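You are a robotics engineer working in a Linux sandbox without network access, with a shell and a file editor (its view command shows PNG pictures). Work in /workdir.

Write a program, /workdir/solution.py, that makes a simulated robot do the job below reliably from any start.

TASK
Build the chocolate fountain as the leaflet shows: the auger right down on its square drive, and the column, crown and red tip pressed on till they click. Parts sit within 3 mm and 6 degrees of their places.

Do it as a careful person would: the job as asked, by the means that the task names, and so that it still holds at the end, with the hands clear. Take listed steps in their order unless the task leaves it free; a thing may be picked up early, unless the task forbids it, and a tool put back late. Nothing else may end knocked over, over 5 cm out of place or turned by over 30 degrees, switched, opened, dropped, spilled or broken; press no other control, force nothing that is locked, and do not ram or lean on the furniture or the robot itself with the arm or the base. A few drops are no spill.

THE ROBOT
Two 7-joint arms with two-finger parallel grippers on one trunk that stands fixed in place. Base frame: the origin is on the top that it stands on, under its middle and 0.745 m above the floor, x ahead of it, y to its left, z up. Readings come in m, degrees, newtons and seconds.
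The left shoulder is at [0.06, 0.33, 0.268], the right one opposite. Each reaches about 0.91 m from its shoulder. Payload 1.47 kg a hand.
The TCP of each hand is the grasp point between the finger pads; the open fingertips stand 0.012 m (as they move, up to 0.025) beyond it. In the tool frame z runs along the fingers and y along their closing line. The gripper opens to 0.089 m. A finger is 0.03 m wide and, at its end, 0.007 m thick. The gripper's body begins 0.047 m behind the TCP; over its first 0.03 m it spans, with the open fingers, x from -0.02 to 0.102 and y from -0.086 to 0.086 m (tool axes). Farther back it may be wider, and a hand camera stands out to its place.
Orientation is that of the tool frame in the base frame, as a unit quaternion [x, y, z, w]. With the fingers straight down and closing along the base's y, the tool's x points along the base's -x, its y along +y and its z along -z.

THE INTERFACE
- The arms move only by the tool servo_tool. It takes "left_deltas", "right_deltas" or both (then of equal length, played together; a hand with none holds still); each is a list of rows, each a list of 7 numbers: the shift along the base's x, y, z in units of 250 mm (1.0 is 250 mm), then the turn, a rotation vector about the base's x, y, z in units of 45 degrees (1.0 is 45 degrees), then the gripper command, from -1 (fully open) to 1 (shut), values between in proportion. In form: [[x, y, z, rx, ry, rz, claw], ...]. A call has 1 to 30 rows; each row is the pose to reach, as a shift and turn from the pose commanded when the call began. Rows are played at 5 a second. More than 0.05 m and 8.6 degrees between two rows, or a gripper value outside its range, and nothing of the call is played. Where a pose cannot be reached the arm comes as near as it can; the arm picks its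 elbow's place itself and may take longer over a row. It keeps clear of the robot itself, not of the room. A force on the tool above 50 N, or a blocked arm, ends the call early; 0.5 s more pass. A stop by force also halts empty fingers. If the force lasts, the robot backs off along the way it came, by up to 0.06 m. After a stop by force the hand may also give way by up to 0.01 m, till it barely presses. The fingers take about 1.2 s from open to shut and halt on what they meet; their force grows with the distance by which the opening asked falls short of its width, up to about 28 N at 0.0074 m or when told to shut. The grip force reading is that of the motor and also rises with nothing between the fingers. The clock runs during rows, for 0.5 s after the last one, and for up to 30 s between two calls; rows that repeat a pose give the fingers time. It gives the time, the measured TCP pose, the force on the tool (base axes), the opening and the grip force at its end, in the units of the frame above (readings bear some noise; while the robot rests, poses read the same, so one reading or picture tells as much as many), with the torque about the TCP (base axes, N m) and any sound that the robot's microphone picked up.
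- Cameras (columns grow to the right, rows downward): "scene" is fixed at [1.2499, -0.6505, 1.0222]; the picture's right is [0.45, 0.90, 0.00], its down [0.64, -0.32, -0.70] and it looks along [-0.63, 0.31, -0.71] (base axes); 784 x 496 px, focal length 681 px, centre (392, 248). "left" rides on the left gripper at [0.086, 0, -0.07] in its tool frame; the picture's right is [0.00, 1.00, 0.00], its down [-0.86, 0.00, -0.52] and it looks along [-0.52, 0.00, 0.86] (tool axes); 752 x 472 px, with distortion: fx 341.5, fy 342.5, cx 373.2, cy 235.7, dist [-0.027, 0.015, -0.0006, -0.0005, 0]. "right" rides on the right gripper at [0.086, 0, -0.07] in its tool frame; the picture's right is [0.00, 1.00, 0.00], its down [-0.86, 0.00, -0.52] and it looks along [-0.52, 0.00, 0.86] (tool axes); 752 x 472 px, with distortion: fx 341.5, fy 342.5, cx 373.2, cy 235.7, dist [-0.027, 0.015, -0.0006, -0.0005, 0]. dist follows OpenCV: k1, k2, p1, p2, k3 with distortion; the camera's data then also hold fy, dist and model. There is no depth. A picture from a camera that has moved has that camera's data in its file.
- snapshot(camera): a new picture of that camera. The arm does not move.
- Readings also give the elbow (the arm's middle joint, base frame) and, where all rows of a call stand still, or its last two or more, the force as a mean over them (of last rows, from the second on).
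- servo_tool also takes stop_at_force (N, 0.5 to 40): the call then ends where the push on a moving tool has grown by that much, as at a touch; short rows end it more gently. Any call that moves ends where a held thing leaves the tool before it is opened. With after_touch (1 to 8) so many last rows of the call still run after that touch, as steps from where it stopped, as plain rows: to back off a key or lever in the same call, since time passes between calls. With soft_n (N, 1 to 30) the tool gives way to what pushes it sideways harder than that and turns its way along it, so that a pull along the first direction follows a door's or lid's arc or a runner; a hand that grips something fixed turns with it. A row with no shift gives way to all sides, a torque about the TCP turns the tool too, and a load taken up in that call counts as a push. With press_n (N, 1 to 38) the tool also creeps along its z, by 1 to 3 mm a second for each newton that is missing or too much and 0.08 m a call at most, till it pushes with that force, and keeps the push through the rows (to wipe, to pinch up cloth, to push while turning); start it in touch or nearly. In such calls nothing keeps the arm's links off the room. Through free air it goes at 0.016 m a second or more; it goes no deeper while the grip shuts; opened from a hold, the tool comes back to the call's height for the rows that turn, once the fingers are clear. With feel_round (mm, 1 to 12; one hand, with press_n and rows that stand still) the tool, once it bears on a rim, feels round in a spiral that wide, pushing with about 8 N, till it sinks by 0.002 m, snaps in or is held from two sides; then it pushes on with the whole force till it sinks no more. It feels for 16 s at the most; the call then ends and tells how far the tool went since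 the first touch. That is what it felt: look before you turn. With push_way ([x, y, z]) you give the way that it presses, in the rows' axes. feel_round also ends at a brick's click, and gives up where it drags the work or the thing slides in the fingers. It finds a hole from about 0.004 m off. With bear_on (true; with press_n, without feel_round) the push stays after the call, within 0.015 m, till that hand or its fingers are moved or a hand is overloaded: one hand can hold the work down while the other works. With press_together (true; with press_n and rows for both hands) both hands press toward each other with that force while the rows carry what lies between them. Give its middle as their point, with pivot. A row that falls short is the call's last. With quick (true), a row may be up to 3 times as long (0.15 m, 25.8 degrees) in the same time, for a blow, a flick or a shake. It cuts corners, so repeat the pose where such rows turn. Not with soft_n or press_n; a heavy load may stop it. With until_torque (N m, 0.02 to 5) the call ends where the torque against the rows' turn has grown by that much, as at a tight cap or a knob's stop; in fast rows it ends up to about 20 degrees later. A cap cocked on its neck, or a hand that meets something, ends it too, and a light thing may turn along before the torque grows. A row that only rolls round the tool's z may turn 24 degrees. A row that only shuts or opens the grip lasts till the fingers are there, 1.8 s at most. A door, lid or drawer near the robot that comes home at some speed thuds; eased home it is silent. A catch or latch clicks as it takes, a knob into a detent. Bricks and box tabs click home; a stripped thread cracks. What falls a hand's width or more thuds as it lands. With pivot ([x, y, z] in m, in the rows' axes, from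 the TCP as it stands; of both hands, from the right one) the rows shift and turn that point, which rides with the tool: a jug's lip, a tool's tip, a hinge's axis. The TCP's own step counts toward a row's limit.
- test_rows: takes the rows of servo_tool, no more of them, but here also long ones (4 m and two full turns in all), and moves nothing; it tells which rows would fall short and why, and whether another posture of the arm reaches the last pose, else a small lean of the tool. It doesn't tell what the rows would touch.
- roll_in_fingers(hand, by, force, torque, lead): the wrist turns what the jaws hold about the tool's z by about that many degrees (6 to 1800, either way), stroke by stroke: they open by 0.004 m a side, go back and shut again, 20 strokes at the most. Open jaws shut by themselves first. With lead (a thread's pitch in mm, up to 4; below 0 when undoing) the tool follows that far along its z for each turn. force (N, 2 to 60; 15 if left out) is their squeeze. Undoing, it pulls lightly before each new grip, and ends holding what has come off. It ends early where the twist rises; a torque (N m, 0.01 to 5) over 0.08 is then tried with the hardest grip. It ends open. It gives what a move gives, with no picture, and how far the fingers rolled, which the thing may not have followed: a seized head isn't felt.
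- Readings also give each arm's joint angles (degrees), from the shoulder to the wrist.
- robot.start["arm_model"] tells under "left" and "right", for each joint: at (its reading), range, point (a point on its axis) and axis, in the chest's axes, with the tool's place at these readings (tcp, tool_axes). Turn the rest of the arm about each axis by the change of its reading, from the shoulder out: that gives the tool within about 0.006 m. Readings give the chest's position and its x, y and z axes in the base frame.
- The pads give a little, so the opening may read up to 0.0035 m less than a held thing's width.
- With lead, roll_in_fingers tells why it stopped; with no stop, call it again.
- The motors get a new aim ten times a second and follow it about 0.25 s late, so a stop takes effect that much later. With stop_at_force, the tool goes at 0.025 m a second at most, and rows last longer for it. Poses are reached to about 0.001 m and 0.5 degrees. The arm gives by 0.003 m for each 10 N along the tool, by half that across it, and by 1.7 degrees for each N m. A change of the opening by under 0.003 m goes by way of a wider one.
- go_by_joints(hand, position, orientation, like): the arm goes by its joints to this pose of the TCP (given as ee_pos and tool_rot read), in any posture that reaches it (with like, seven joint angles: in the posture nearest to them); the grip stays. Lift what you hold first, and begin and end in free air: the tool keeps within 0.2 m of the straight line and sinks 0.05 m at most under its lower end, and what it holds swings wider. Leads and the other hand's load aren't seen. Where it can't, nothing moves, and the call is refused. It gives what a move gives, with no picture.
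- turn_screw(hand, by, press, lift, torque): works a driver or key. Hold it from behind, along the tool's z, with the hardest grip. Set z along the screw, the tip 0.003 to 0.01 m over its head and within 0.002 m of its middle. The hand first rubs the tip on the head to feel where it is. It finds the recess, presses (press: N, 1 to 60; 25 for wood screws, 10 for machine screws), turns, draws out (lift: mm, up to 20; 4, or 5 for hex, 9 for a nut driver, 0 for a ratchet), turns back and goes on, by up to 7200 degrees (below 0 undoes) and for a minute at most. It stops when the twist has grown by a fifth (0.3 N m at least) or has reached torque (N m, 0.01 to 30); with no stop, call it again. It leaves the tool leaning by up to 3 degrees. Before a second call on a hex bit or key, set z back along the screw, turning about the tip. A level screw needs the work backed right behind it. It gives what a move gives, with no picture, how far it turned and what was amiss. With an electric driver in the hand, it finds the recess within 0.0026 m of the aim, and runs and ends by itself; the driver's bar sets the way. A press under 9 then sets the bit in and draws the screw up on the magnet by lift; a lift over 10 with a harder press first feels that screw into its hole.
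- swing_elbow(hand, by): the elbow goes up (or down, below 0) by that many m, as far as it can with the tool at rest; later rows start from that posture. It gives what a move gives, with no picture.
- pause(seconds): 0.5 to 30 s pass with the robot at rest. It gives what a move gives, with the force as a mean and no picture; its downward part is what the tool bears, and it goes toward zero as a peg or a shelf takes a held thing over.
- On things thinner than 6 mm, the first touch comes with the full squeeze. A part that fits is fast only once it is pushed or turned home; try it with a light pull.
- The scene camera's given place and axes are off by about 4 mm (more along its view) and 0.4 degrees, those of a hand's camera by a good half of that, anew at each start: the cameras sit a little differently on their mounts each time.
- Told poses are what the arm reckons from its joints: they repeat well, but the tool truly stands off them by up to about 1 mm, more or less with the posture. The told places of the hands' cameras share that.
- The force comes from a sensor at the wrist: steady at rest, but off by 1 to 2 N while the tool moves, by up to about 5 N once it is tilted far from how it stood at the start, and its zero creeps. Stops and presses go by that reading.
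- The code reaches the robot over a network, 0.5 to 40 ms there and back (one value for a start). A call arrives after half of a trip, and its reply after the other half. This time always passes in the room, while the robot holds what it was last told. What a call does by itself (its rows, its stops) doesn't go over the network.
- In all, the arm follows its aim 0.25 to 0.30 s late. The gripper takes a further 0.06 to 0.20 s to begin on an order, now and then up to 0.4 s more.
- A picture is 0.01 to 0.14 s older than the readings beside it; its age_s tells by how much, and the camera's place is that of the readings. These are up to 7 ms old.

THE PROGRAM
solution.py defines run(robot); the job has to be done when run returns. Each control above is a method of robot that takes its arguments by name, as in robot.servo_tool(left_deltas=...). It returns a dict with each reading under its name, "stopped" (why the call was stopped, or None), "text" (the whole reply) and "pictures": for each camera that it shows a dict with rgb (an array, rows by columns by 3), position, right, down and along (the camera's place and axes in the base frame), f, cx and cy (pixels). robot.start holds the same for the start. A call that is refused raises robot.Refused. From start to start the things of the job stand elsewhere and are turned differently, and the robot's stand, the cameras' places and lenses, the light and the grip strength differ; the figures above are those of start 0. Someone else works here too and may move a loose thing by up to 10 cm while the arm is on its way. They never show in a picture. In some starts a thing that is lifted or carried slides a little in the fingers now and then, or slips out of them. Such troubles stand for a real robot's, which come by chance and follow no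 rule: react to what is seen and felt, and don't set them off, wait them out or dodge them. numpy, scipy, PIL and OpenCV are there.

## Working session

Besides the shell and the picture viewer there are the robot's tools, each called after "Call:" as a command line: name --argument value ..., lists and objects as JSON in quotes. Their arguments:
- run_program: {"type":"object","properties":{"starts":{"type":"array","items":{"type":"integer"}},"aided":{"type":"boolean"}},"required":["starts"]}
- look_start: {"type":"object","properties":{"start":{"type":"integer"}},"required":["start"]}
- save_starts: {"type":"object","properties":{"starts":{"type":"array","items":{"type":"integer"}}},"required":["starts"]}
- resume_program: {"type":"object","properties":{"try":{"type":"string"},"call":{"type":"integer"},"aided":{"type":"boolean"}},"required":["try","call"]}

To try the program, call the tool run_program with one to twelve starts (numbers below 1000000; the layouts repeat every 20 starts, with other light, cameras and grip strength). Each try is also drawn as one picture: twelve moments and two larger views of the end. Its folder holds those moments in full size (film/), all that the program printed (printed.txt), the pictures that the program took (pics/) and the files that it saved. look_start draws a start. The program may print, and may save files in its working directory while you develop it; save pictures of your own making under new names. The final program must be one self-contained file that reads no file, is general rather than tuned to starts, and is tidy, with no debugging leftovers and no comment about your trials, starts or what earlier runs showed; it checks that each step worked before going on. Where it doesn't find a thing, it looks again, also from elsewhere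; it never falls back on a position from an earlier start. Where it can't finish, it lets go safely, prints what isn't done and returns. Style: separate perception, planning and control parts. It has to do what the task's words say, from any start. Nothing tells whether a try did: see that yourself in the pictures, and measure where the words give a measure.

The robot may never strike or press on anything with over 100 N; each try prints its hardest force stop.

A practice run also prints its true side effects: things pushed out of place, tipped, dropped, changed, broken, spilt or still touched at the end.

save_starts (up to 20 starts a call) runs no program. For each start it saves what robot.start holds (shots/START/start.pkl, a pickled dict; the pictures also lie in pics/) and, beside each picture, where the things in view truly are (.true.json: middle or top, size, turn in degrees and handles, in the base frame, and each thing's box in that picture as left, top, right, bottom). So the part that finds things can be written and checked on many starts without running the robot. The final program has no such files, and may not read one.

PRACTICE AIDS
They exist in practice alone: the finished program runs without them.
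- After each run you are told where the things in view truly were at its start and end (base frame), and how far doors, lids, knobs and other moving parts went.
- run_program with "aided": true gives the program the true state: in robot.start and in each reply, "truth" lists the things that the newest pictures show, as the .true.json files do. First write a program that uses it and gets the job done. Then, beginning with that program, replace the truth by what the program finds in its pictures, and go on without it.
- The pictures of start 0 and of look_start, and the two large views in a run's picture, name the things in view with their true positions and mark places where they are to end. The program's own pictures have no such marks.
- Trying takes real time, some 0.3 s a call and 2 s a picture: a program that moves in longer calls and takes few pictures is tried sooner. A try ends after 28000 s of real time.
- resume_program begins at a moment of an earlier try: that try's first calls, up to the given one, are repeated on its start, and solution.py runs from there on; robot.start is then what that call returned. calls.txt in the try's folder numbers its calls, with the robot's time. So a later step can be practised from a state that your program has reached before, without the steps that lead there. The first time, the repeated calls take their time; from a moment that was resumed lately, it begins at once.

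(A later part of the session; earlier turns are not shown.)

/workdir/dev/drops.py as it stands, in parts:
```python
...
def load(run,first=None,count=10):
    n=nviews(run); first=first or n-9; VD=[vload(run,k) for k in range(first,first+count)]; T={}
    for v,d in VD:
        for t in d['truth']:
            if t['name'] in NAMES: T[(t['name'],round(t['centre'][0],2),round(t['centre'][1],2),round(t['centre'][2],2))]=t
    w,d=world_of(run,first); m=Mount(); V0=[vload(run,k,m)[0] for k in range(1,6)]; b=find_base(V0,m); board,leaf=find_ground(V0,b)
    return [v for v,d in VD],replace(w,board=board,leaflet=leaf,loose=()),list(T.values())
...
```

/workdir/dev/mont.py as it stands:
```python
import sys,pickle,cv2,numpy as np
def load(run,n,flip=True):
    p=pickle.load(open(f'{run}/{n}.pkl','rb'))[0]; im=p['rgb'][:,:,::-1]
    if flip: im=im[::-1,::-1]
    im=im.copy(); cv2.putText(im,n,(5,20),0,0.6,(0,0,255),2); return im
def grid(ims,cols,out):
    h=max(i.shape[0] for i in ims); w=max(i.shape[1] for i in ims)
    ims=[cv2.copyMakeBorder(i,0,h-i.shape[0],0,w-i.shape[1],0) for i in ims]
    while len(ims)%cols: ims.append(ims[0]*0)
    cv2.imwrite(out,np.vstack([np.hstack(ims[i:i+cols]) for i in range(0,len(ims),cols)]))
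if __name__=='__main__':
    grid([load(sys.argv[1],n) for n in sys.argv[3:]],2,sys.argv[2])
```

```bash
cd /workdir && sed -n 85,215p src/c_planning.py
```

```text
def ease(joints, reach):
    """How far postures are from the arm's limits, in degrees (3 mm of reach count as one)."""
    low, high = np.array([-150, -105, -1, 0, -150, 14, -162]), np.array([120, 105, 1, 175, 150, 160, 162])
    return np.minimum(np.delete(np.minimum(joints - low, high - joints), 2, 1).min(1), reach / (3 * MM))


@lru_cache(maxsize=None)
def hand_points(opening, spacing):
    """Points on the fingers, the gripper's body and the camera, in the tool's frame."""
    bodies = [(corners[::2], corners[1] - corners[0]) for corners in finger_links(opening)]
    for outline, half in (([(-20, -47), (20, -47), (32, -80), (35, -125), (-35, -125), (-32, -80)], 50),
                          ([(-32, -80), (-56, -80), (-56, -117), (-32, -117)], 18),
                          ([(76, -76), (96, -64), (106, -83), (86, -95), (35, -120), (35, -100)], 45)):
        bodies.append(([(x * MM, -half * MM, z * MM) for x, z in outline], np.array([0, 2 * half * MM, 0])))
    return np.vstack([along_outline(outline, spacing) + share * depth for outline, depth in bodies
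                      for share in np.linspace(0, 1, int(length(depth) / spacing) + 2)])


@dataclass(frozen=True)
class World:
    """What is known of the table: the bowl, how many steps are done, and what else stands about."""
    board: Board = Board((0, 0), 0, (0, 0))
    leaflet: Leaflet = Leaflet((9, 9), 0)
    base: Thing = None
    done: int = 0
    loose: tuple = ()
    fixed: tuple = ()

    def seated(self, step):
        return Thing(step.shape, self.base.point(step.seat), self.base.axis)

    @cached_property
    def fountain(self):
        return [self.base, *map(self.seated, STEPS[:self.done])] if self.base else []

    @property
    def things(self):
        return [*self.fountain, *self.loose, *self.fixed]

    def without(self, thing):
        return replace(self, loose=tuple(other for other in self.loose if other is not thing))

    def with_loose(self, thing):
        return replace(self, loose=(*self.loose, thing))

    def distance(self, points, things):
        """From each point to the nearest of these things, the leaflet and the robot's own parts, up to FAR."""
        nearest = self.leaflet.beyond(points)
        for centre, radius, height in POSTS:
            beside = np.linalg.norm(points[..., :2] - centre, axis=-1) - radius
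            nearest = np.minimum(nearest, np.maximum(beside, points[..., 2] - height))
        return np.minimum(nearest, distance_from(things, points))

    def arm_room(self, poses, roll=None):
        """For each pose: the ease of the arm's posture, and the arm's least distance from all things.

        Given the last joint's present angle, the poses count as a way that the arm goes in one piece.
        """
        joints, elbow, wrist, reach = posture(poses)
        if roll is not None:
            joints[:, 6] = np.unwrap(np.r_[roll, joints[:, 6]], period=360)[1:]
        neck, top = (np.array([pose.at - back * pose.axes[:, 2] for pose in poses]) for back in (0.15, 0.26))
        centres = np.concatenate([np.linspace(a, b, n, axis=1) for a, b, n in
                                  ((neck, top, 5), (top, wrist, 3), (wrist, elbow, 12))], 1)
        radii = np.r_[np.full(5, 0.045), np.full(3, 0.055), np.linspace(0.06, 0.07, 12)]
        room = np.minimum(self.distance(centres, self.things), self.board.above(centres)) - radii
        return ease(joints, reach), room.min(1)


def carried(points, poses):
    return np.array([pose.outward(points) for pose in poses])


def subdivide(poses, step, angle):
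    """The poses, with more put between them so that no step or turn is greater than this."""
    fine = [poses[0]]
    for a, b in zip(poses, poses[1:]):
        swing = Rotation.from_matrix(b.axes @ a.axes.T).as_rotvec()
        count = int(max(length(b.at - a.at) / step, np.degrees(length(swing)) / angle) - 1e-6) + 1
        fine += [Pose(a.at + (b.at - a.at) * k / count, turn(swing * k / count) @ a.axes) for k in range(1, count + 1)]
    return fine


@dataclass(frozen=True)
class Approach:
    """A pose at a thing, the pose from which the hand goes straight there, and the fingers' opening.

    slack: the least room on that way beyond the usual margins; merit: from 0 to 2, where there is plenty.
    """
    pose: Pose
    hover: Pose
    opening: float
    slack: float
    merit: float


def approach(world, pose, hover, opening, close_by):
    """Judges the way from hover to pose, on which the hand may pass the things close_by narrowly."""
    poses = subdivide([hover, pose], 0.02, 8)
    comfort, room = (values.min() for values in world.arm_room(poses))
    points = carried(hand_points(round(opening, 3), 9 * MM), poses)
    clear = world.distance(points, [thing for thing in world.things if thing not in close_by]).min()
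    narrow = min(distance_from(close_by, points).min(), world.board.above(points).min())
    slack = min(comfort * 2 * MM, room - 8 * MM, clear - 3.5 * MM, 2 * (narrow - 1.4 * MM))
    merit = min(clear / 0.02, 1) + 0.6 * min(comfort / 25, 1) + 0.4 * min(room / 0.025, 1)
    return Approach(pose, hover, opening, slack, merit)


def best_first(ways, least_slack=0.0):
    return sorted((way for way in ways if way.slack >= least_slack), key=lambda way: -way.merit)


def grip_pose(thing, heading, pitch):
    """The tool's pose for gripping the thing as usual; the angles count as if the thing stood upright."""
    hold, axes, side = HOLDS[thing.shape], attitude(heading, pitch), 1 if pitch >= 0 else -1
    corner = UP * hold.height - side * level(heading) * 15 * MM * max(1 - abs(pitch) / 50, 0.16)
    upright = Pose(thing.foot + corner - axes @ [side * 15 * MM, 0, fingertip(hold.width)], axes)
    return upright.turned(turn_onto(UP, thing.axis), thing.foot)


HEADINGS = np.arange(0, 360, 15)


def grips(world, thing, pitches):
    """The ways to grip a loose thing with these pitches, from above or along the fingers, the best first."""
    hold, found = HOLDS[thing.shape], []
    for rank, pitch in enumerate(pitches if thing.tilt < FALLEN else ()):
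        poses = [grip_pose(thing, heading, pitch) for heading in HEADINGS]
        for pose, comfort, room in zip(poses, *world.arm_room(poses)):
            for cost, gap, way in ((0, hold.gap, UP), (0.2, hold.gap / 2, UP), (0.3, hold.gap / 2, -pose.axes[:, 2])):
                if comfort < 0 or room < 0:
```

```bash
cd /workdir && grep -n "blocked" runs/014_start77/calls.txt | head -5 | cut -c1-700; cat dev/lg.py; cat dev/hooks.py; cat dev/u.py
```

```text
import sys,re
f=open(f'/workdir/runs/{sys.argv[1]}/log.txt').read().splitlines(); a,b=float(sys.argv[2]),float(sys.argv[3]); pat=sys.argv[4] if len(sys.argv)>4 else '.'
for l in f:
    try: t=float(l.split()[0])
    except: print(l); continue
    if a<=t<=b and re.search(pat,l):
        l=re.sub(r'stopped in row (\d+) \(right hand\): (the )?',r'STOP\1 ',l).replace('force on the tool changed by as mu','F').replace(' q   ',' ').replace('find_fountain<find_fountain<line_up','ref').replace('find_in_hand<','inhand<')
        print(re.sub(r'\[ +','[',re.sub(r' +',' ',l)).strip()[:200])


# ---------------------------------------------------------------- dev hooks (not in the final file)
import time as _time, pickle as _pickle, traceback as _tb, sys as _sys
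np.set_printoptions(precision=1, suppress=True, linewidth=250)
_L = open('log.txt', 'w'); _S = dict(t=0, n=0, calls=0, truth=None, w0=_time.time(), job=None)
_NM = {'white auger': AUGER, 'brown spacer': SPACER, 'large fountain tier': LARGE_TIER, 'medium fountain tier': MEDIUM_TIER, 'small fountain tier': SMALL_TIER,
       'fountain column': COLUMN, 'copper crown': CROWN, 'red auger tip': TIP, 'chocolate fountain base': BASE}
def _log(*a):
    print('%5.1f #%d' % (_S['t'], _S['calls']), *a, file=_L, flush=True)
def _th(t):
    if t is None: return 'None'
    s = '%s@%s t%.1f s%.2f' % (t.shape.name, t.foot * 1e3, t.tilt, t.support)
    tr = [x for x in (_S['truth'] or []) if _NM.get(x['name']) is t.shape]
    if tr:
        x = min(tr, key=lambda x: length(t.middle - x['centre'])); s += ' err%s tt%d' % ((t.middle - x['centre']) * 1e3, x['tilt'])
    return s
def _caller(k=2):
    f = _sys._getframe(k); out = []
    while f and len(out) < 3:
        if not f.f_code.co_name.startswith(('_', '<')) and f.f_code.co_name not in ('play', 'act', 'build', 'run'): out.append(f.f_code.co_name)
        f = f.f_back
    return '<'.join(out)
_note = Arm.note
def _n(self, r):
    _note(self, r)
    if r is self.robot.start: return
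    _S['t'] = r['time_s']; _S['calls'] += 1; j = _S['job']
    h = ' foot%s' % (j.held.outward(self.pose).foot * 1e3) if j and j.held else ''
    _log(_caller(), self.pose.at * 1e3, attitude_angles(self.pose.axes), 'F', self.force, 'w%.1f' % (self.opening * 1e3), 'q', self.joints.astype(int).tolist() if 'travel' in _caller() else '', h,
         (r['stopped'] or '')[:70], ('HEARD ' + str(r['heard'])) if r.get('heard') else '')
Arm.note = _n
def _look(self):
    r = self.robot.snapshot(camera='right'); _S['calls'] += 1; _S['truth'] = r.get('truth'); _S['n'] += 1
    if 'survey' in _caller(): _S.setdefault('all', {}).update({(x['name'], *np.round(x['centre'], 2)): x for x in r.get('truth') or []}); _S['truth'] = list(_S['all'].values())
    p = r['pictures']['right']
    _pickle.dump(dict(pic={k: v for k, v in p.items() if k != 'rgb'}, at=self.arm.pose.at, axes=self.arm.pose.axes, w=float(self.arm.opening), mount=self.mount.error, truth=r.get('truth'),
                      jpg=cv2.imencode('.png', p['rgb'])[1], who=_caller(),
                      held=self.held and (self.held.shape.name, self.held.foot, self.held.axis), done=self.world.done,
                      things=[(t.shape.name, t.foot, t.axis) for t in self.world.things]), open('v%03d.pkl' % _S['n'], 'wb'))
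    _log('LOOK', _S['n'], _caller())
    return View(p, self.arm.pose, float(self.arm.opening), self.mount)
Job.look = _look
_locate = locate
def locate(belief, views, *a, **k):
    r = _locate(belief, views, *a, **k)
    if len(views) == 1 or 'on_fountain' in _caller(): _log('   locate', _caller(), _th(r), 'moved', (r.middle - belief.thing.middle) * 1e3, '%.1fdeg' % angle_between(r.axis, belief.thing.axis))
    return r
_ff = find_fountain
def find_fountain(*a):
    r = _ff(*a); _log('   fountain', _th(a[0][0].shifted(r[0])), 's%.2f' % r[1]); return r
_fh = find_in_hand
def find_in_hand(held, view, others):
    r = _fh(held, view, others); a, b = held.outward(view.tool), r.outward(view.tool)
    _log('   inhand', _th(b), 'moved', (b.middle - a.middle) * 1e3, '%.1fdeg' % angle_between(a.axis, b.axis)); return r
_fl = find_fallen
def find_fallen(shape, views, world):
    r = _fl(shape, views, world); _log('   fallen', shape.name, _th(r)); return r
_fo = find_on_fountain
def find_on_fountain(seated, views, others, proof):
    r = _fo(seated, views, others, proof); _log('   on fountain', seated.shape.name, r); return r
_sv = Job.survey
def _survey(self):
    _sv(self); _log('SURVEY mount', self.mount.error[:3] * 1e3, np.degrees(self.mount.error[3:]) * 10, 'done', self.world.done)
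    _S['truth'] = list(_S.pop('all', {}).values())
    for t in [self.world.base, *self.world.loose, *self.world.fixed]: _log('   ', _th(t))
Job.survey = _survey
_hv = Job.hover
def _hover(self, ways):
    w = _hv(self, ways); _log('HOVER', _caller(), 'k', [x is w for x in ways].index(True), 'merit %.2f slack %.1f' % (w.merit, w.slack * 1e3)); return w
Job.hover = _hover
_si = Setback.__init__
def _sinit(self, *a): _si(self, *a); _log('SETBACK', *a)
Setback.__init__ = _sinit
_ji = Job.__init__
def _jinit(self, robot): _S['job'] = self; _ji(self, robot)
Job.__init__ = _jinit
_run = run
def run(robot):
    try: _run(robot)
    except Exception: _log(_tb.format_exc()); print(_tb.format_exc()[-700:])
    print('t', _S['t'], 'wall %d' % (_time.time() - _S['w0']), 'looks', _S['n'])
import os as _os, re as _re
_START = int((_re.findall(r'start(\d+)', _os.getcwd()) or [0])[-1]); _R = np.random.default_rng(_START); _S['drop'] = False
_play = Arm.play
def _pl(self, poses, **o):
    if _S['drop'] and len(poses) > 3:
        _S['drop'] = False; j = _S['job']; poses = subdivide([self.pose, *poses], 0.047, 8.3)[1:]
        k = int(_R.integers(1, len(poses)))
        if k > 24: _play(self, poses[:k - 20]); poses = poses[k - 20:]; k = 20
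        poses = poses[:k + 4]; wide = 1 - 2 * (HOLDS[j.held.shape].width + 8 * MM) / OPEN
        rows = [[*((p.at - self.pose.at) / 0.25), *(Rotation.from_matrix(p.axes @ self.pose.axes.T).as_rotvec(degrees=True) / 45), wide if i >= k - 2 else 1] for i, p in enumerate(poses)]
        _log('FORCED DROP', j.held.shape.name, 'near', j.held.outward(poses[min(k, len(poses) - 1)]).foot * 1e3)
        self.note(self.robot.servo_tool(right_deltas=np.array(rows).tolist())); _play(self, [self.pose] * 4); self.set_opening(0)
        return False
    return _play(self, poses, **o)
Arm.play = _pl
def _collect(self):
    self.survey()
    while self.world.done < (0, 1, 3, 5)[_START % 4]: self.act()
    for shape in (AUGER, COLUMN, TIP, CROWN, SPACER, SPACER, SPACER, SMALL_TIER, MEDIUM_TIER, LARGE_TIER):
        try:
            for _ in range(2):
                th = [t for t in self.world.loose if t.shape is shape]
                if th and not self.held: self.take(th[0], any_grips(self.world, th[0]))
            if not self.held: continue
            top = max(t.foot[2] + t.shape.height for t in self.world.fountain) + 0.014
            ways = placings(self.world, self.held, Thing(shape, np.r_[self.world.base.foot[:2], top]), 0.001, close_by=self.world.fountain)
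            _S['drop'] = True; self.hover(ways)
        except Setback:
            _S['drop'] = False
            if self.held: self.let_go()
            if th: self.world = self.world.without(th[0])
            self.come_out()
    _log('COLLECTED')
    for poses in ROUNDS_OF_LOOKS: [self.look() for pose in poses if self.travel(pose, OPEN)]
if 1000 <= _START < 2000: Job.build = _collect
if 2000 <= _START < 3000:
    _K = (_START // 20) % 10; _po = Job.put_on; _S['armed'] = True; _act = Job.act
    def _put_on(self, ways):
        if self.world.done == _K and _S['armed']: _S['armed'] = False; _S['drop'] = True
        _po(self, ways)
    def _a(self):
        if self.world.done > _K: raise Unfinished('TEST OVER')
        _act(self)
    Job.put_on = _put_on; Job.act = _a
import sys,pickle,glob,time,json,types
sys.path.insert(0,'/workdir/dev')
from mont import grid
def src(): return ''.join(open(f).read() for f in sorted(glob.glob('/workdir/src/*.py')))
open('/workdir/tmp/fount.py','w').write(src()); sys.path.insert(0,'/workdir/tmp')
import fount
from fount import *
np.set_printoptions(precision=2,suppress=True,linewidth=200)
CAMAX=np.array([[0,1,0],[-0.856,0,-0.517],[-0.517,0,0.856]]).T
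def mkview(pic,w,mount):
    A=np.array([pic[k] for k in('right','down','along')]).T; R=Rotation.from_matrix(A@CAMAX.T).as_matrix()
    return View(pic,Pose(np.array(pic['position'])-R@CAMERA,R),w,mount)
def old(run,n,w,mount): return mkview(pickle.load(open(f'/workdir/runs/{run}/{n}.pkl','rb'))[0],w,mount)
def draw(v,things,crop=None,size=None,mask=False,others=True,label=None):
    im=(255*(v.rgb[...,::-1]/255)**0.8).astype(np.uint8).copy()
    if mask: im[cv2.morphologyEx(v.fingers.astype(np.uint8),cv2.MORPH_GRADIENT,np.ones((2,2)))>0]=(255,0,255)
    P=[contour(t,v,[o for o in things if o is not t] if others else ())[1] for t in things]
    lo=np.zeros(2,int); hi=v.size; f=1
    if crop is not None:
        t=crop; A=v.project(t.middle+np.array([[a*t.shape.radius,b*t.shape.radius,c*t.shape.height/2] for a in(-1,1) for b in(-1,1) for c in(-1,1)])@np.array([*across(t.axis),t.axis]))
        c=(A.min(0)+A.max(0))/2; h=min((A.max(0)-A.min(0)).max()/2+6,300); lo=(c-h).astype(int); hi=lo+int(2*h); f=size/int(2*h)
        im=cv2.warpAffine(im,np.array([[f,0,(0.5-lo[0])*f-0.5],[0,f,(0.5-lo[1])*f-0.5]]),(size,size),flags=cv2.INTER_CUBIC)
    for p in P:
        for q in ((p-lo+0.5)*f-0.5).clip(-99,9999): cv2.circle(im,(int(q[0]*16),int(q[1]*16)),14,(0,255,0),-1,cv2.LINE_AA,4)
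    im=im[::-1,::-1].copy()
    if label: cv2.putText(im,label,(4,16),0,0.5,(0,0,255),1)
    return im
NAMES={'white auger':AUGER,'brown spacer':SPACER,'large fountain tier':LARGE_TIER,'medium fountain tier':MEDIUM_TIER,'small fountain tier':SMALL_TIER,'fountain column':COLUMN,'copper crown':CROWN,'red auger tip':TIP,'chocolate fountain base':BASE}
def survey(n):
    d=pickle.load(open(f'/workdir/data/survey_{n}.pkl','rb')); m=Mount()
    views=[mkview(v[0],OPEN,m) for v in d['views']]; T={}
    for tl in [d['start']['truth'],d['scene'][1]]+[v[2] for v in d['views']]:
        for t in tl: T[(t['name'],round(t['centre'][0],2),round(t['centre'][1],2))]=t
    return views,m,list(T.values())
def true_thing(t):
    s=NAMES[t['name']]; return Thing(s,np.array(t['centre'])-UP*s.height/2)
ALL=sorted(int(f.split('_')[-1][:-4]) for f in glob.glob('/workdir/data/survey_*.pkl'))
def layout(n):
    T={}
    for f in glob.glob(f'/workdir/shots/{n}/pics/*.true.json'):
        for t in json.load(open(f))['things']: T[(t['name'],round(t['centre'][0],2),round(t['centre'][1],2))]=t
    T=list(T.values()); b=true_thing([t for t in T if t['name']=='chocolate fountain base'][0]); c=b.foot[:2]+[0,0.06]
    B=Board(c,0,(0.62,0.31)); lf=([t for t in T if 'leaflet' in t['name']] or [dict(centre=[0.6,0.12,0],yaw=0)])[0]
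    low=np.array([0,-0.55]); P=ground_grid(low,(1.15,0.2),0.002); L=(P[...,:2]-lf['centre'][:2])@np.array([level(lf['yaw'])[:2],level(lf['yaw']+90)[:2]]).T
    S=Leaflet((np.array(lf['centre'])-0.0965*level(lf['yaw']+90))[:2],lf['yaw']); loose=[]
    for t in T:
        if t['name'] in NAMES and NAMES[t['name']] is not BASE:
            s=NAMES[t['name']]; m=np.array(t['centre']); ax=UP.copy()
            if t['tilt']>2: ax=B.beyond(m)[1]*np.sin(np.radians(t['tilt']))+UP*np.cos(np.radians(t['tilt']))
            th=Thing(s,m-ax*s.height/2,ax)
            if t['tilt']>2: th=Thing(s,th.foot*[1,1,0]+UP*s.foot_radius*np.sin(np.radians(t['tilt'])),ax)
            loose.append(th)
    return World(B,S,b,0,tuple(loose),(Thing(CUP,np.r_[c+[.23,.11],.01]),Thing(PEG,np.r_[c+[-.2,-.11],.01])))
SH={s.name:s for s in (BASE,COLUMN,AUGER,SPACER,LARGE_TIER,MEDIUM_TIER,SMALL_TIER,CROWN,TIP,CUP,PEG)}
def vload(run,n,mount=None):
    d=pickle.load(open(f'/workdir/runs/{run}/v{n:03d}.pkl','rb'))
    if mount is None: mount=Mount(); mount.error=d['mount'].copy()
    v=View(dict(d['pic'],rgb=cv2.imdecode(d['jpg'],1)),Pose(d['at'],d['axes']),d['w'],mount)
    d['things']=[Thing(SH[a],b,c) for a,b,c in d['things']]
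    d['held']=d['held'] and Thing(SH[d['held'][0]],*d['held'][1:])
    d['true']=[true_thing(t) for t in d['truth'] or [] if t['name'] in NAMES and t['tilt']==0 and t['name']!='white auger' and t['foot_top_z'][0]<0.012]
    return v,d
def nviews(run): return len(glob.glob(f'/workdir/runs/{run}/v*.pkl'))
def world_of(run,n):
    v,d=vload(run,n); L=layout(int(run.split('start')[1])%20); T=d['things']; k=1+d['done']
    return replace(L,base=T[0],done=d['done'],loose=tuple(t for t in T[k:] if t.shape in HOLDS),fixed=tuple(t for t in T[k:] if t.shape not in HOLDS)),d
def profile(world,poses,roll,points):
    comfort, room = world.arm_room(poses, roll); swept = carried(points, poses)
    clear = np.minimum(world.distance(swept, world.things), world.board.above(swept)).min(1)
    print(' comfort',comfort.astype(int),'\n room',(room*1e3).astype(int),'\n clear',(clear*1e3).astype(int))
```

```bash
cd /workdir && ls runs/014_start77 | head -30; grep -n "forearm" -r runs/014_start77 --include=*.txt | head -8 | cut -c1-500; grep -n "SETBACK\|HOVER\|pop" runs/014_start77/log.txt | cut -c1-220 | tail -30
```

```text
calls.txt
film
film.png
log.txt
pics
printed.txt
solution.py
v001.pkl
v002.pkl
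v003.pkl
v004.pkl
v005.pkl
v006.pkl
v007.pkl
v008.pkl
v009.pkl
v010.pkl
v011.pkl
v012.pkl
v013.pkl
v014.pkl
v015.pkl
v016.pkl
v017.pkl
v018.pkl
v019.pkl
v020.pkl
v021.pkl
v022.pkl
v023.pkl
runs/014_start77/log.txt:221:304.5 #139 feel<take [846.2  -2.1  56.6] [-121.   -48.3    6.7] F [-0.7 -0.9 -0.5] w52.0 q   stopped in row 12 (right hand): the arm was blocked (forearm on someth 
runs/014_start77/log.txt:242:339.9 #151 travel<hover<take [824.4  -9.5 128.9] [-125.5  -44.9    7.2] F [-0.9 -0.2 -0.7] w52.0 q [-7, 72, 52, 59, -45, 24, -17]  stopped in row 23 (right hand): the arm was blocked (forearm on someth 
runs/014_start77/log.txt:264:376.7 #164 travel<hover<take [825.5 -10.4 119.5] [-124.5  -44.7    7.1] F [-0.7 -0.4 -0.5] w52.0 q [-10, 79, 64, 56, -60, 30, -15]  stopped in row 23 (right hand): the arm was blocked (forearm on someth HEARD snap
runs/014_start77/log.txt:310:454.2 #192 travel<hover<take [841.9  -5.3 151. ] [-121.4  -48.1    6.5] F [-0.7 -0.5 -0.5] w52.0 q [-4, 76, 56, 49, -36, 29, -33]  stopped in row 26 (right hand): the arm was blocked (forearm on someth 
28: 48.8 #13 HOVER take k 4 merit 2.00 slack 17.2
38: 58.5 #20 HOVER put_on k 3 merit 2.00 slack 22.0
54: 78.4 #30 HOVER take k 0 merit 1.27 slack 9.1
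66:100.5 #39 HOVER put_on k 0 merit 1.83 slack 3.6
77:117.7 #46 HOVER feel_top<seat_auger<secure k 2 merit 2.00 slack 21.2
82:128.0 #50 HOVER take k 0 merit 2.00 slack 10.1
93:140.8 #58 HOVER put_on k 3 merit 2.00 slack 7.2
109:166.1 #68 HOVER take k 0 merit 1.83 slack 10.8
119:176.8 #75 HOVER put_on k 7 merit 2.00 slack 15.2
135:197.2 #85 HOVER take k 1 merit 1.78 slack 6.3
138:197.2 #86 SETBACK the spacer is not where it was
164:231.6 #101 HOVER take k 0 merit 2.00 slack 7.1
175:243.9 #109 HOVER put_on k 4 merit 2.00 slack 12.0
190:261.1 #118 HOVER take k 0 merit 1.66 slack 11.4
201:273.2 #126 HOVER put_on k 7 merit 2.00 slack 18.0
216:300.2 #136 raise_elbow<travel<hover [841.9  -4.3  92.4] [-122.6  -47.     4.9] F [-1.1 -0.4 -0.6] w52.0 q [5, 74, 32, 47, 2, 24, -52]   HEARD pop
217:300.2 #136 HOVER take k 0 merit -0.34 slack -1.0
222:304.5 #139 SETBACK the hand met something on its way to the spacer
244:341.7 #152 SETBACK the arm was stopped on its way
266:377.8 #165 SETBACK the arm was stopped on its way
288:415.7 #179 travel<hover<take [826.1  -9.3 124.9] [-126.4  -46.5    6.4] F [-0.9 -0.3  0.8] w52.0 q [-8, 74, 53, 59, -46, 22, -17]  stopped in row 23 (right hand): the arm was blocked; the commanded pos HEARD pop
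290:416.8 #180 SETBACK the arm was stopped on its way
312:456.0 #193 SETBACK the arm was stopped on its way
```

```bash
cd /workdir && python dev/lg.py 014_start77 188 310 | cut -c1-190 | head -110; cat runs/014_start77/printed.txt | tail -20; sed -n 130,142p runs/014_start77/calls.txt | cut -c1-400
```

```text
189.0 #81 feel<go_home<put_on [585.3 -249.2 145.2] [-44.9 42.4 -0. ] F [0.3 -0.3 0.1] w40.4 foot[591.7 -253.2 102.1] STOP6 Fc
190.1 #82 set_opening<let_go<put_on [585.3 -249.2 145.2] [-44.9 42.4 -0. ] F [0.3 -0.3 -0.1] w52.0
190.1 #83 LOOK 20 put_on
190.1 #83 locate find_on_fountain<find_on_fountain<put_on large tier@[591.9 -252.8 102. ] t0.3 s0.52 err[1.9 1.1 0. ] tt0 moved [0.4 0.9 0. ] 0.3deg
190.1 #83 on fountain large tier True
192.7 #84 move<come_out<put_on [585.1 -248.8 299.2] [-44.9 42.4 -0. ] F [0.1 -0.4 -0.3] w52.0
197.2 #85 travel<hover<take [265.8 -269.3 98. ] [-144.1 26.6 15.3] F [0.4 -0.1 -0.3] w61.9 q [-112, 19, 145, 156, -27, 70, 13]
197.2 #85 HOVER take k 1 merit 1.78 slack 6.3
197.2 #86 LOOK 21 sight<take
197.2 #86 locate sight<take spacer@[265.7 -276.9 6.9] t18.4 s0.12 err[45. -32.6 4.4] tt4 moved [-6. -3.5 0.6] 4.9deg
197.2 #86 SETBACK the spacer is not where it was
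198.2 #87 move<come_out<start_afresh [265.9 -269.4 98.2] [-144.1 26.6 15.1] F [0.3 0.1 -0.2] w61.9
202.4 #88 travel<survey<start_afresh [570.5 -130.4 313.4] [-179.9 -11.8 0.2] F [-0.2 -0.1 -0.3] w88.8 q [-116, -6, 137, 100, 0, 64, 21]
202.4 #89 LOOK 22 survey<start_afresh
206.1 #90 travel<survey<start_afresh [686.5 -345.6 297.9] [99.9 -8. -0.1] F [-0.1 0. -0.1] w88.8 q [-148, -40, 127, 62, 23, 86, 67]
207.3 #91 raise_elbow<travel<survey [687.1 -345.3 299. ] [99.9 -8.1 -0. ] F [-0.1 0. -0.1] w88.8 q [-161, -33, 153, 63, 6, 84, 75]
207.3 #92 LOOK 23 survey<start_afresh
209.8 #93 travel<survey<start_afresh [499.6 -323.9 296.6] [90.4 22.1 -0.2] F [-0.6 -0.1 -0.3] w88.8 q [-143, 8, 136, 113, 16, 75, 78]
209.8 #94 LOOK 24 survey<start_afresh
212.3 #95 travel<survey<start_afresh [289.2 -279.8 330. ] [69.6 -0.1 -0.1] F [0.1 0. -0.4] w88.8 q [-138, 51, 163, 138, -13, 92, 140]
213.2 #96 raise_elbow<travel<survey [289.5 -279.6 330. ] [69.6 -0.2 -0. ] F [-0.1 0.2 -0.4] w88.8 q [-145, 50, 166, 138, -10, 91, 136]
213.2 #97 LOOK 25 survey<start_afresh
215.6 #98 travel<survey<start_afresh [352.9 -77.2 297.5] [100.2 -28.1 0.4] F [0.2 -0.3 -0.1] w88.8 q [-96, 3, 151, 109, -21, 94, 136]
215.6 #99 LOOK 26 survey<start_afresh
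215.6 #99 SURVEY mount [0.9 3.2 -0.8] [2.1 2.6 -0.1] done 4
215.6 #99 base@[591.6 -255.2 10. ] t0.0 s0.58 err[1.6 -0.2 -0.5] tt0
215.6 #99 crown@[775.3 -275.4 10. ] t0.0 s0.78 err[1.3 -0.4 0. ] tt0
215.6 #99 spacer@[218.9 -246.1 0. ] t0.0 s0.77 err[0.9 -0.1 0. ] tt0
215.6 #99 red tip@[725.6 -189.9 10. ] t0.0 s0.72 err[1.6 0.1 0. ] tt0
215.6 #99 medium tier@[713.8 -100.8 10. ] t0.0 s0.58 err[1.8 0.2 0. ] tt0
215.6 #99 spacer@[847.3 1.5 0. ] t0.0 s0.65 err[2.3 0.5 0. ] tt0
215.6 #99 small tier@[307.4 -11.3 4.4] t9.7 s0.62 err[1.3 0.9 -0.8] tt9
215.6 #99 cup@[821.1 -85.2 10. ] t0.0 s0.56
215.6 #99 peg@[390.7 -305.2 10. ] t0.0 s0.54
230.0 #100 travel<hover<take [225.5 -244.9 92. ] [-164.9 42.3 -0.2] F [0.3 0.1 0.2] w61.9 q [-71, 55, 92, 146, -33, 90, 46]
231.6 #101 raise_elbow<travel<hover [225.1 -244.4 92.1] [-165. 42.2 -0.2] F [0.4 -0.3 0.2] w61.9 q [-92, 8, 113, 148, -1, 76, 10]
231.6 #101 HOVER take k 0 merit 2.00 slack 7.1
231.6 #102 LOOK 27 sight<take
231.6 #102 locate sight<take spacer@[219.2 -246.2 -0.8] t0.6 s0.81 err[1.3 -0.2 -0.8] tt0 moved [0.4 -0.1 -0.8] 0.6deg
232.7 #103 move<take [226.7 -244.1 91.3] [-165.3 41.9 0.3] F [0.2 0.1 0.1] w61.9
235.9 #104 feel<take [225.6 -244.9 31.9] [-164.6 42. -0.6] F [0.3 -0.1 0.1] w61.9
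235.9 #105 LOOK 28 sight<take
235.9 #105 locate sight<take spacer@[219.2 -246.1 -0.3] t0.1 s0.81 err[1.2 -0.1 -0.3] tt0 moved [-0.1 0.1 -0.3] 0.1deg
237.4 #106 set_opening<take [225.5 -244.9 31.9] [-164.6 42. -0.6] F [0.2 0. 0.5] w41.3
238.8 #107 move<come_out<take [225.6 -244.6 92.1] [-164.4 41.9 -0.4] F [0.3 -0.1 -0.3] w41.3 foot[219.5 -246.1 60.2]
242.7 #108 travel<hover<put_on [591.8 -249.2 287.5] [-90.5 42.3 0.5] F [0.6 -0.4 -0.3] w41.3 q [-114, -33, 124, 85, -14, 84, -74] foot[592. -255.7 255.6]
243.9 #109 raise_elbow<travel<hover [591.7 -248.5 287.5] [-90.2 41.9 0.1] F [0.7 -0.2 -0.2] w41.3 q [-132, -25, 151, 83, -27, 89, -66] foot[591.7 -254.8 255.6]
243.9 #109 HOVER put_on k 4 merit 2.00 slack 12.0
243.9 #110 LOOK 29 line_up<put_on
243.9 #110 inhand spacer@[594. -256.1 254.9] t0.2 s0.75 err[1.9 -0.1 -0.1] tt0 moved [2.2 -1.3 -0.7] 0.1deg
243.9 #110 locate ref column@[592.3 -255.2 63.9] t0.0 s0.73 err[2.3 -0.2 -0.1] tt0 moved [0.7 -0. -0.1] 0.0deg
243.9 #110 fountain base@[592.3 -255.2 9.9] t0.0 s0.58 err[2.3 -0.2 -0.6] tt0 s0.73
245.3 #111 move<line_up<put_on [590.2 -248.1 272.8] [-90.2 42.2 -0. ] F [0.8 -0.2 -0.1] w41.3 foot[592.4 -255.9 240.3]
248.1 #112 feel<lower<go_home [590.3 -247.8 248.2] [-90.2 42.2 -0. ] F [0.7 -0.2 -0.2] w41.3 foot[592.5 -255.6 215.7]
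252.2 #113 feel<lower<go_home [590.2 -248. 164.5] [-90.2 42.2 -0. ] F [0.8 -0.1 -0.1] w41.3 foot[592.4 -255.8 132. ]
254.0 #114 feel<go_home<put_on [590.1 -247.6 160.3] [-90.2 42.2 -0. ] F [0.9 -0.2 0.5] w41.3 foot[592.3 -255.4 127.8] STOP6 Fc
255.2 #115 set_opening<let_go<put_on [590.1 -247.6 160.2] [-90.2 42.2 -0. ] F [0.8 -0.3 0. ] w52.4
255.2 #116 LOOK 30 put_on
255.2 #116 locate find_on_fountain<find_on_fountain<put_on spacer@[592.1 -255.1 127.7] t0.3 s0.77 err[2.1 -0.1 -0.3] tt0 moved [-0.2 0.1 -0.3] 0.3deg
255.2 #116 on fountain spacer True
257.5 #117 move<come_out<put_on [590.2 -248. 288. ] [-90.2 42. -0. ] F [0.8 -0.2 -0.1] w52.4
261.1 #118 travel<hover<take [706.2 -98.4 113.1] [-14.9 42.1 -0.1] F [-0.1 -0.4 -0.4] w62.4 q [-134, -37, 152, 101, -43, 16, -97]
261.1 #118 HOVER take k 0 merit 1.66 slack 11.4
261.1 #119 LOOK 31 sight<take
261.1 #119 locate sight<take medium tier@[713.5 -100.1 10. ] t0.2 s0.76 err[1.4 0.9 -0. ] tt0 moved [-0.4 0.7 -0. ] 0.2deg
262.3 #120 move<take [707. -99. 113.3] [-14.9 42.1 -0.1] F [-0.1 -0.4 -0.1] w62.4
265.4 #121 feel<take [706.9 -98. 54.6] [-14.9 42.1 -0.1] F [-0.2 -0.2 -0.3] w62.4
265.4 #122 LOOK 32 sight<take
265.4 #122 locate sight<take medium tier@[713.5 -100.1 9.9] t0.3 s0.70 err[1.6 0.9 -0.1] tt0 moved [0.2 0.1 -0.1] 0.3deg
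266.6 #123 feel<take [707. -98.2 53.3] [-14.9 42.1 -0.1] F [0. -0.4 -0.4] w62.4
268.5 #124 set_opening<take [706.8 -98.1 53.2] [-15.3 41.8 0.1] F [0. -0.6 -0.2] w40.4
270.1 #125 move<come_out<take [707.2 -98.5 113.7] [-15.3 41.8 0.1] F [-0.1 -0.4 -1.1] w40.4 foot[714. -100.3 70.5]
273.2 #126 travel<hover<put_on [587. -249.7 298.5] [-44.8 42. -0.2] F [0.4 -0.3 -0.9] w40.4 q [-118, 2, 140, 117, -49, 57, -87] foot[592. -254.9 255.3]
273.2 #126 HOVER put_on k 7 merit 2.00 slack 18.0
273.2 #127 LOOK 33 line_up<put_on
273.2 #127 inhand medium tier@[592.9 -253.9 255.5] t0.3 s0.61 err[1.9 0.2 -0.5] tt0 moved [0.9 1. 0.1] 0.2deg
273.2 #127 locate ref column@[591.8 -254.4 63.5] t0.0 s0.72 err[1.8 0.7 -0.5] tt0 moved [-0.5 0.8 -0.5] 0.0deg
273.2 #127 fountain base@[591.7 -254.3 9.5] t0.0 s0.58 err[1.7 0.7 -1. ] tt0 s0.72
274.7 #128 move<line_up<put_on [585.3 -250.4 284.1] [-45.3 41.9 0.5] F [0.5 -0.4 -0.8] w40.4 foot[591.4 -254.3 241.1]
277.8 #129 feel<lower<go_home [585.5 -250.7 258.3] [-45.2 41.9 0.5] F [0.3 -0.2 -0.8] w40.4 foot[591.6 -254.6 215.3]
281.2 #130 feel<lower<go_home [585.5 -251. 193.3] [-45.3 41.9 0.5] F [0.4 -0.2 -0.8] w40.4 foot[591.6 -254.9 150.3]
282.9 #131 feel<go_home<put_on [585.9 -250.6 189.2] [-45.2 41.9 0.5] F [0.2 -0.1 0.4] w40.4 foot[592. -254.5 146.2] STOP6 Fc
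284.1 #132 set_opening<let_go<put_on [585.9 -250.6 189.2] [-45.2 41.9 0.5] F [0.2 -0.2 0. ] w52.0
284.1 #133 LOOK 34 put_on
284.1 #133 locate find_on_fountain<find_on_fountain<put_on medium tier@[591.7 -254.3 145.7] t0.3 s0.58 err[1.8 0.6 -0.3] tt0 moved [0. -0.1 -0.3] 0.3deg
284.1 #133 on fountain medium tier True
286.2 #134 move<come_out<put_on [585.6 -250.2 299.5] [-45.2 41.9 0.5] F [0.3 -0.3 -0.3] w52.0
299.2 #135 travel<hover<take [841.6 -3.9 91.1] [-122.6 -47. 4.9] F [-0.7 -0.4 -0.3] w52.0 q [3, 75, 38, 47, -7, 24, -47]
300.2 #136 raise_elbow<travel<hover [841.9 -4.3 92.4] [-122.6 -47. 4.9] F [-1.1 -0.4 -0.6] w52.0 q [5, 74, 32, 47, 2, 24, -52] HEARD pop
300.2 #136 HOVER take k 0 merit -0.34 slack -1.0
300.2 #137 LOOK 35 sight<take
300.2 #137 locate sight<take spacer@[846.5 0.2 -0.3] t0.1 s0.63 err[1.5 -0.8 -0.3] tt0 moved [-0.8 -1.4 -0.3] 0.1deg
301.3 #138 move<take [841.7 -5.5 93.3] [-122.6 -47.1 4.9] F [-1.1 -0.4 -0.4] w52.0
304.5 #139 feel<take [846.2 -2.1 56.6] [-121. -48.3 6.7] F [-0.7 -0.9 -0.5] w52.0 STOP12 arm was blocked (forearm on someth
304.5 #139 SETBACK the hand met something on its way to the spacer
305.7 #140 move<come_out<start_afresh [847.2 -2.9 92.5] [-121. -48.3 6.7] F [-1.1 -0.5 -0.3] w52.0
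309.9 #141 travel<survey<start_afresh [569.7 -129.7 314. ] [179.9 -11.9 0.2] F [0. -0.1 -0.3] w88.8 q [21, 4, 1, 100, -5, 64, 25]
309.9 #142 LOOK 36 survey<start_afresh
Looking again: the spacer is not where it was.
Looking again: the hand met something on its way to the spacer.
Looking again: the arm was stopped on its way.
Looking again: the arm was stopped on its way.
Looking again: the arm was stopped on its way.
Looking again: the arm was stopped on its way.
Not finished: the arm was stopped on its way. Still to be put on: spacer, small tier, crown, red tip.
t 461.8 wall 932 looks 55
130 281.2 s servo_tool
131 282.9 s servo_tool
132 284.1 s servo_tool
133 284.1 s snapshot
134 286.2 s servo_tool
135 299.2 s servo_tool
136 300.2 s swing_elbow
137 300.2 s snapshot
138 301.3 s servo_tool
139 304.5 s servo_tool
140 305.7 s servo_tool
141 309.9 s servo_tool
142 309.9 s snapshot
```

View /workdir/runs/014_start77/film.png

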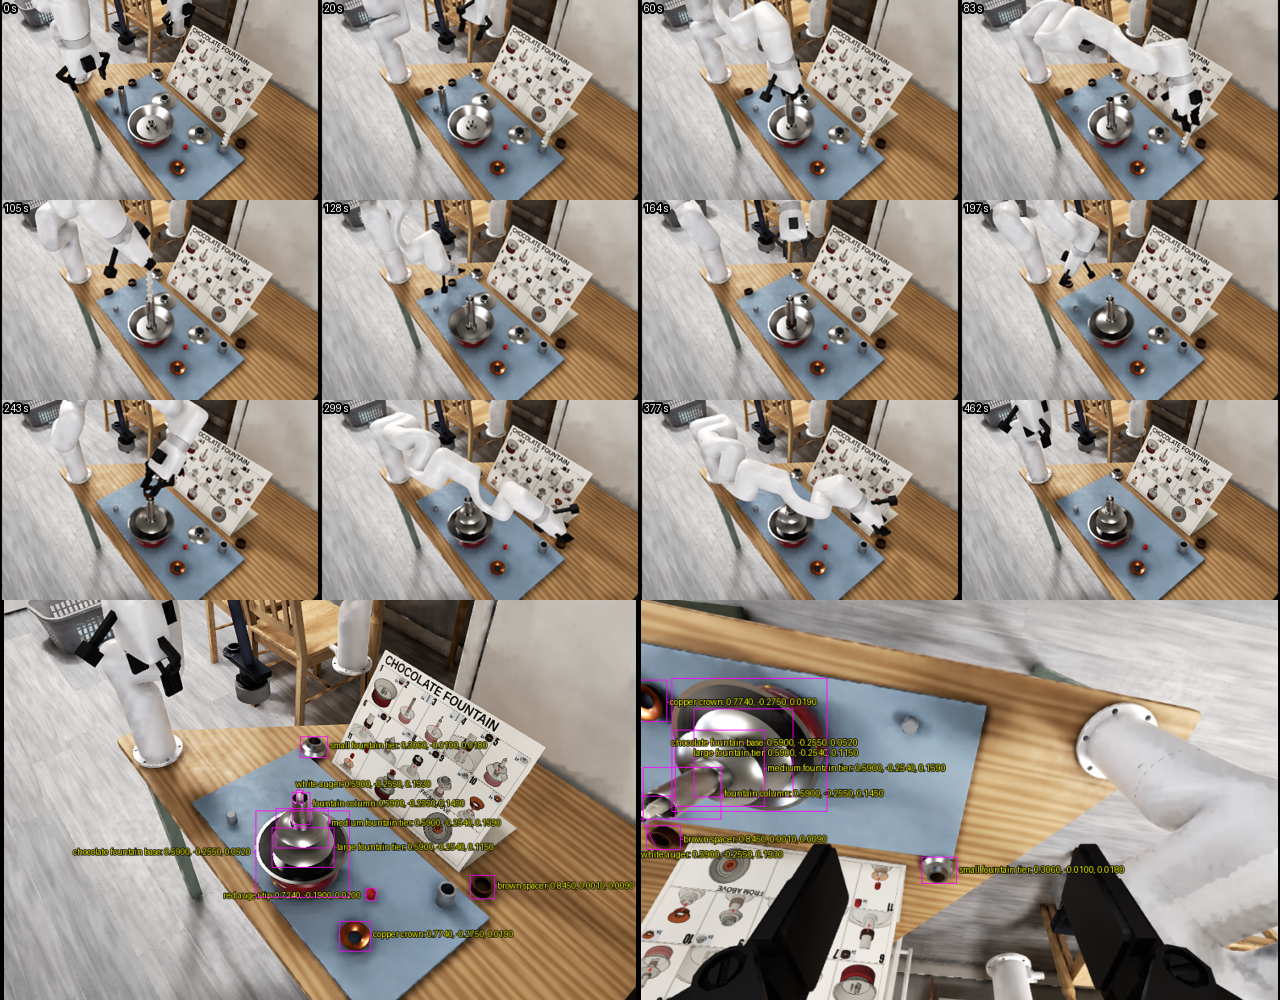

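```bash
cd /workdir && cat tmp/g2.py; python - <<'E'
import pickle,glob
d=pickle.load(open('shots/17/start.pkl','rb'))
import pprint; pprint.pprint(d['arm_model']['right'],width=200,compact=True)
print([k for k in d])
E
python dev/lg.py 014_start67 0 110 | cut -c1-200 | sed -n 20,60p
```

```text
import sys; sys.path.insert(0,'/workdir/dev'); sys.path.insert(0,'/workdir/tmp')
from u import *
from g1 import rep
import drops
for run,n in (('013_start57',50),('013_start57',6)):
    w,d=world_of(run,n); m=Mount(); V0=[vload(run,k,m)[0] for k in range(1,6)]; b=find_base(V0,m); board,leaf=find_ground(V0,b); w=replace(w,board=board,leaflet=leaf)
    print(w.done,[(t.shape.name,np.round(t.foot*1e3)) for t in w.things],leaf.front,leaf.axes[0],board.centre,board.half)
    t=[t for t in w.loose if t.shape is SPACER and t.foot[0]>0.8][0]; print(rep(w,t,odd_grips(w,t)), leaf.beyond(skin_points(t)).min())
v,d=vload('013_start57',50); v2,d2=vload('013_start57',51); cv2.imwrite('tmp/g2.png',np.hstack([draw(v,[t]),draw(v2,[t])]))
w,d=world_of('013_start57',50); w=replace(w,board=board,leaflet=leaf); t=[t for t in w.loose if t.shape is SPACER][0]
hold=HOLDS[SPACER]; random=np.random.default_rng(0)
low, high = np.transpose([(-2, 2), (-2, 2), (-1, 1), (-0.12, 0.12), hold.band, (-13 * MM, 13 * MM), (2 * MM, 25 * MM)])
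values = random.uniform(low, high, (12000, 7)); values[:, :2] *= random.random((len(values), 1)) ** 0.7
for step in (0.1, 0.07, 0.05, 0.03, 0.02, 0.02,0.02,0.01,0.01):
    at,axes,marks=judge_odd_grips(w,t,values); k=marks.argmax(); p=Pose(at[k],axes[k])
    pts=carried(hand_points(0.052,0.009),[p]); c,r=w.arm_room([p])
    print('%.2f'%marks[k],values[k]*[1,1,1,1,1e3,1e3,1e3],attitude_angles(p.axes),c,r*1e3,'leaf %.1f things %.1f thing %.1f ground %.1f'%(w.leaflet.beyond(pts).min()*1e3,distance_from(w.without(t).things,pts).min()*1e3,distance_from([t],pts).min()*1e3,w.board.above(pts).min()*1e3),np.round(posture([p])[0][0]),posture([p])[3])
    best = values[peaks(marks, values[:, :3] * [1, 1, 0.2], 0.15, 24)]
    values = best[:, None] + random.normal(size=(len(best), 25, 7)) * np.linspace(0, step, 25)[:, None] * (high - low)
    values = values.reshape(-1, 7).clip(low, high)
L=w.leaflet; b=L.beyond(pts[0]); k=np.argsort(b)[:6]; print(np.round(p.inward(pts[0][k])*1e3), np.round((pts[0][k]-L.front)@L.axes.T*1e3))
b=distance_from(w.without(t).things,pts[0]); k=np.argsort(b)[:3]; print(np.round(p.inward(pts[0][k])*1e3),np.round(pts[0][k]*1e3))
print([x for x in d['truth'] if 'leaf' in x['name']],L.front*1e3)
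ims=[]
for n in (50,51,1,2):
    v,d=vload('013_start57',n); im=(255*(v.rgb[...,::-1]/255)**0.8).astype(np.uint8).copy(); F=L.face(); F=F[(F-v.at)@v.axes[:,2]>0.02]
    for q in v.project(F).clip(-99,9999): cv2.circle(im,(int(q[0]),int(q[1])),2,(0,0,255),-1)
    ims.append(im[::-1,::-1])
cv2.imwrite('tmp/g2.png',np.vstack([np.hstack(ims[:2]),np.hstack(ims[2:])]))
{'at': [70.12, -50.04, -38.84, 128.5, -28.99, 93.86, -139.36],
 'axis': [[0.0, 0.0, 1.0], [-0.9404, 0.3401, 0.0], [-0.2607, -0.7208, 0.6422], [-0.5954, 0.6437, 0.4808], [0.757, 0.6499, 0.0675], [-0.6512, 0.7589, -0.0032], [0.0022, -0.0023, -1.0]],
 'point': [[0.06, -0.33, 0.0], [0.06, -0.33, 0.0], [-0.0164, -0.5412, 0.1882], [0.0235, -0.5277, 0.2195], [0.3036, -0.3364, 0.3104], [0.3036, -0.3364, 0.3104], [0.3615, -0.2872, 0.2134]],
 'range': [[-175.0, 175.0], [-116.0, 118.0], [-175.0, 175.0], [-3.0, 181.0], [-175.0, 175.0], [-95.0, 178.0], [-175.0, 175.0]],
 'slides': [False, False, False, False, False, False, False],
 'tcp': [0.3619, -0.2875, 0.0636],
 'tool_axes': [[-1.0, 0.0, -0.0022], [0.0, 1.0, -0.0023], [0.0022, -0.0023, -1.0]]}
['stopped', 'text', 'time_s', 'left_ee_pos', 'left_tool_rot', 'left_force', 'left_torque', 'left_grip_width', 'left_gripper_force', 'left_joint angles', 'left_elbow', 'right_ee_pos', 'right_tool_rot', 'right_force', 'right_torque', 'right_grip_width', 'right_gripper_force', 'right_joint angles', 'right_elbow', 'chest position', 'chest axes', 'pictures', 'arm_model']
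22.3 #12 medium tier@[782.5 -291.4 10. ] t0.0 s0.70 err[1.5 -0.4 0. ] tt0
22.3 #12 spacer@[154.4 -122. 0. ] t0.0 s0.75 err[2.4 0. 0. ] tt0
22.3 #12 large tier@[382. -100.2 10. ] t0.0 s0.69 err[2. -0.2 0. ] tt0
22.3 #12 small tier@[253.9 -124.9 10. ] t0.0 s0.67 err[1.9 0.1 0. ] tt0
22.3 #12 auger@[721.4 -93. 9.5] t2.7 s0.35 err[1.6 -3.9 -0.6] tt0
22.3 #12 cup@[721.8 -85.3 10. ] t0.0 s0.51
22.3 #12 peg@[291.8 -305.2 10. ] t0.0 s0.50
48.5 #13 travel<hover<take [810. -168.5 98.1] [21.1 32. 13.1] F [-0.7 0.9 -0.7] w62.0 q [-3, 53, 18, 73, 14, 28, 148]
48.5 #13 HOVER take k 0 merit 1.20 slack 10.7
48.5 #14 LOOK 6 sight<take
48.5 #14 locate sight<take spacer@[808.5 -163.3 7.2] t20.7 s0.78 err[1.7 -0.4 -0.4] tt21 moved [0.3 -0.6 0.2] 1.3deg
50.4 #15 move<take [810.2 -168.2 99.6] [21.3 33.1 12.5] F [-0.5 0.9 -0.5] w62.0
53.6 #16 feel<take [809.8 -169.7 38.9] [21.2 33.6 12.8] F [-0.7 0.7 -0.9] w62.0
53.6 #17 LOOK 7 sight<take
53.6 #17 locate sight<take spacer@[807.4 -163.4 6.6] t24.0 s0.78 err[1.1 -0.5 -1.2] tt21 moved [-0.6 -0.1 -0.8] 3.3deg
55.7 #18 set_opening<take [809.7 -169.6 39. ] [21.2 33.6 12.8] F [-0.9 0.8 -0.4] w42.0
57.0 #19 move<come_out<take [808.9 -170.1 98.7] [21.2 33.6 12.8] F [-0.7 0.5 -0.9] w42.0 foot[806.8 -164.3 66.2]
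63.9 #20 travel<hover<set_down [596.5 -94.4 83.9] [-29.9 48.9 -0.4] F [-1.8 0.1 0.2] w41.6 q [43, 51, 3, 85, 111, -54, 124] foot[604.4 -99.2 52.1]
64.7 #21 raise_elbow<travel<hover [596.6 -94.3 84.2] [-29.9 48.9 -0.4] F [-1.8 0.4 0.5] w41.6 q [43, 51, 3, 85, 111, -54, 124] foot[604.5 -99.1 52.4]
64.7 #21 HOVER set_down k 0 merit 4.00 slack 3.7
64.7 #22 LOOK 8 set_down
64.7 #22 inhand spacer@[605.5 -99.4 52.5] t3.0 s0.67 err[2. -0.5 -0.5] tt3 moved [0.6 0. 0.2] 3.3deg
66.0 #23 move<set_down [595.9 -95.3 83.1] [-30.1 48. 0.6] F [-2. 0.5 0.1] w41.6 foot[604.6 -99.7 51.3]
69.2 #24 feel<set_down [596.1 -95.5 42. ] [-30.3 48. 0.3] F [-1.6 0.5 0.5] w41.6 foot[604.7 -100. 10.2] STOP12 F
70.4 #25 set_opening<let_go<set_down [596.1 -95.6 41.9] [-30.3 48. 0.3] F [-1.7 0.4 0.2] w51.6
71.8 #26 move<come_out<set_down [596.1 -95.6 84.1] [-30.3 48. 0.3] F [-1.8 0.3 -0.1] w51.6
80.9 #27 travel<hover<take [319.4 -231.6 235.2] [-148. 10.7 0.2] F [0.3 -0.6 -0.6] w49.6 q [-43, 3, 68, 117, 175, -72, 175]
88.2 #28 travel<hover<take [316.2 -233.3 235.1] [70.6 10.2 0.1] F [0. 0.4 -0.8] w49.6 q [60, -18, -38, 129, 175, -58, -45]
92.2 #29 travel<hover<take [314. -235.1 234.9] [-165. 10.2 0. ] F [0.5 -0.3 -0.2] w49.6 q [124, -43, -73, 122, 145, -82, -128]
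93.6 #30 raise_elbow<travel<hover [314.2 -235.1 234.9] [-165.1 10.1 0.1] F [0.5 -0.5 -0.5] w49.6 q [110, -6, -86, 118, 175, -71, -168]
93.6 #30 HOVER take k 0 merit 1.98 slack 17.2
93.6 #31 LOOK 9 sight<take
93.6 #31 locate sight<take column@[315.1 -235.3 9. ] t1.1 s0.68 err[2.5 -0.5 -1. ] tt0 moved [1. -0.3 -1. ] 1.1deg
94.8 #32 move<take [314.9 -235.1 235.1] [-165.1 10.2 0.1] F [0.3 -0.5 -0.4] w49.6
98.0 #33 feel<take [314.9 -235.4 174.6] [-165. 9.8 -0.3] F [0.5 -0.3 -0.3] w49.6
98.0 #34 LOOK 10 sight<take
98.0 #34 locate sight<take column@[312.1 -235.9 8.9] t0.2 s0.72 err[0.8 -0.9 -1.1] tt0 moved [-1.8 -0.4 -1.1] 0.2deg
99.1 #35 feel<take [313.5 -235.6 174.5] [-165.1 10.1 0.1] F [0.2 -0.6 -0.6] w49.6
100.5 #36 set_opening<take [313.5 -235.6 174.4] [-165.1 10.1 0.1] F [0.2 -0.3 -0.5] w29.6
102.0 #37 move<come_out<take [313.4 -235.2 235.5] [-165.1 10.1 0.1] F [0. -0.2 -1.3] w29.6 foot[311.8 -235.9 71.1]
104.5 #38 travel<hover<put_on [492.8 -255.4 271. ] [-164.8 9.9 0.4] F [0.2 -0.3 -1.4] w29.6 q [163, -41, -125, 68, 149, -94, -162] foot[491.9 -256.9 106.6]
```

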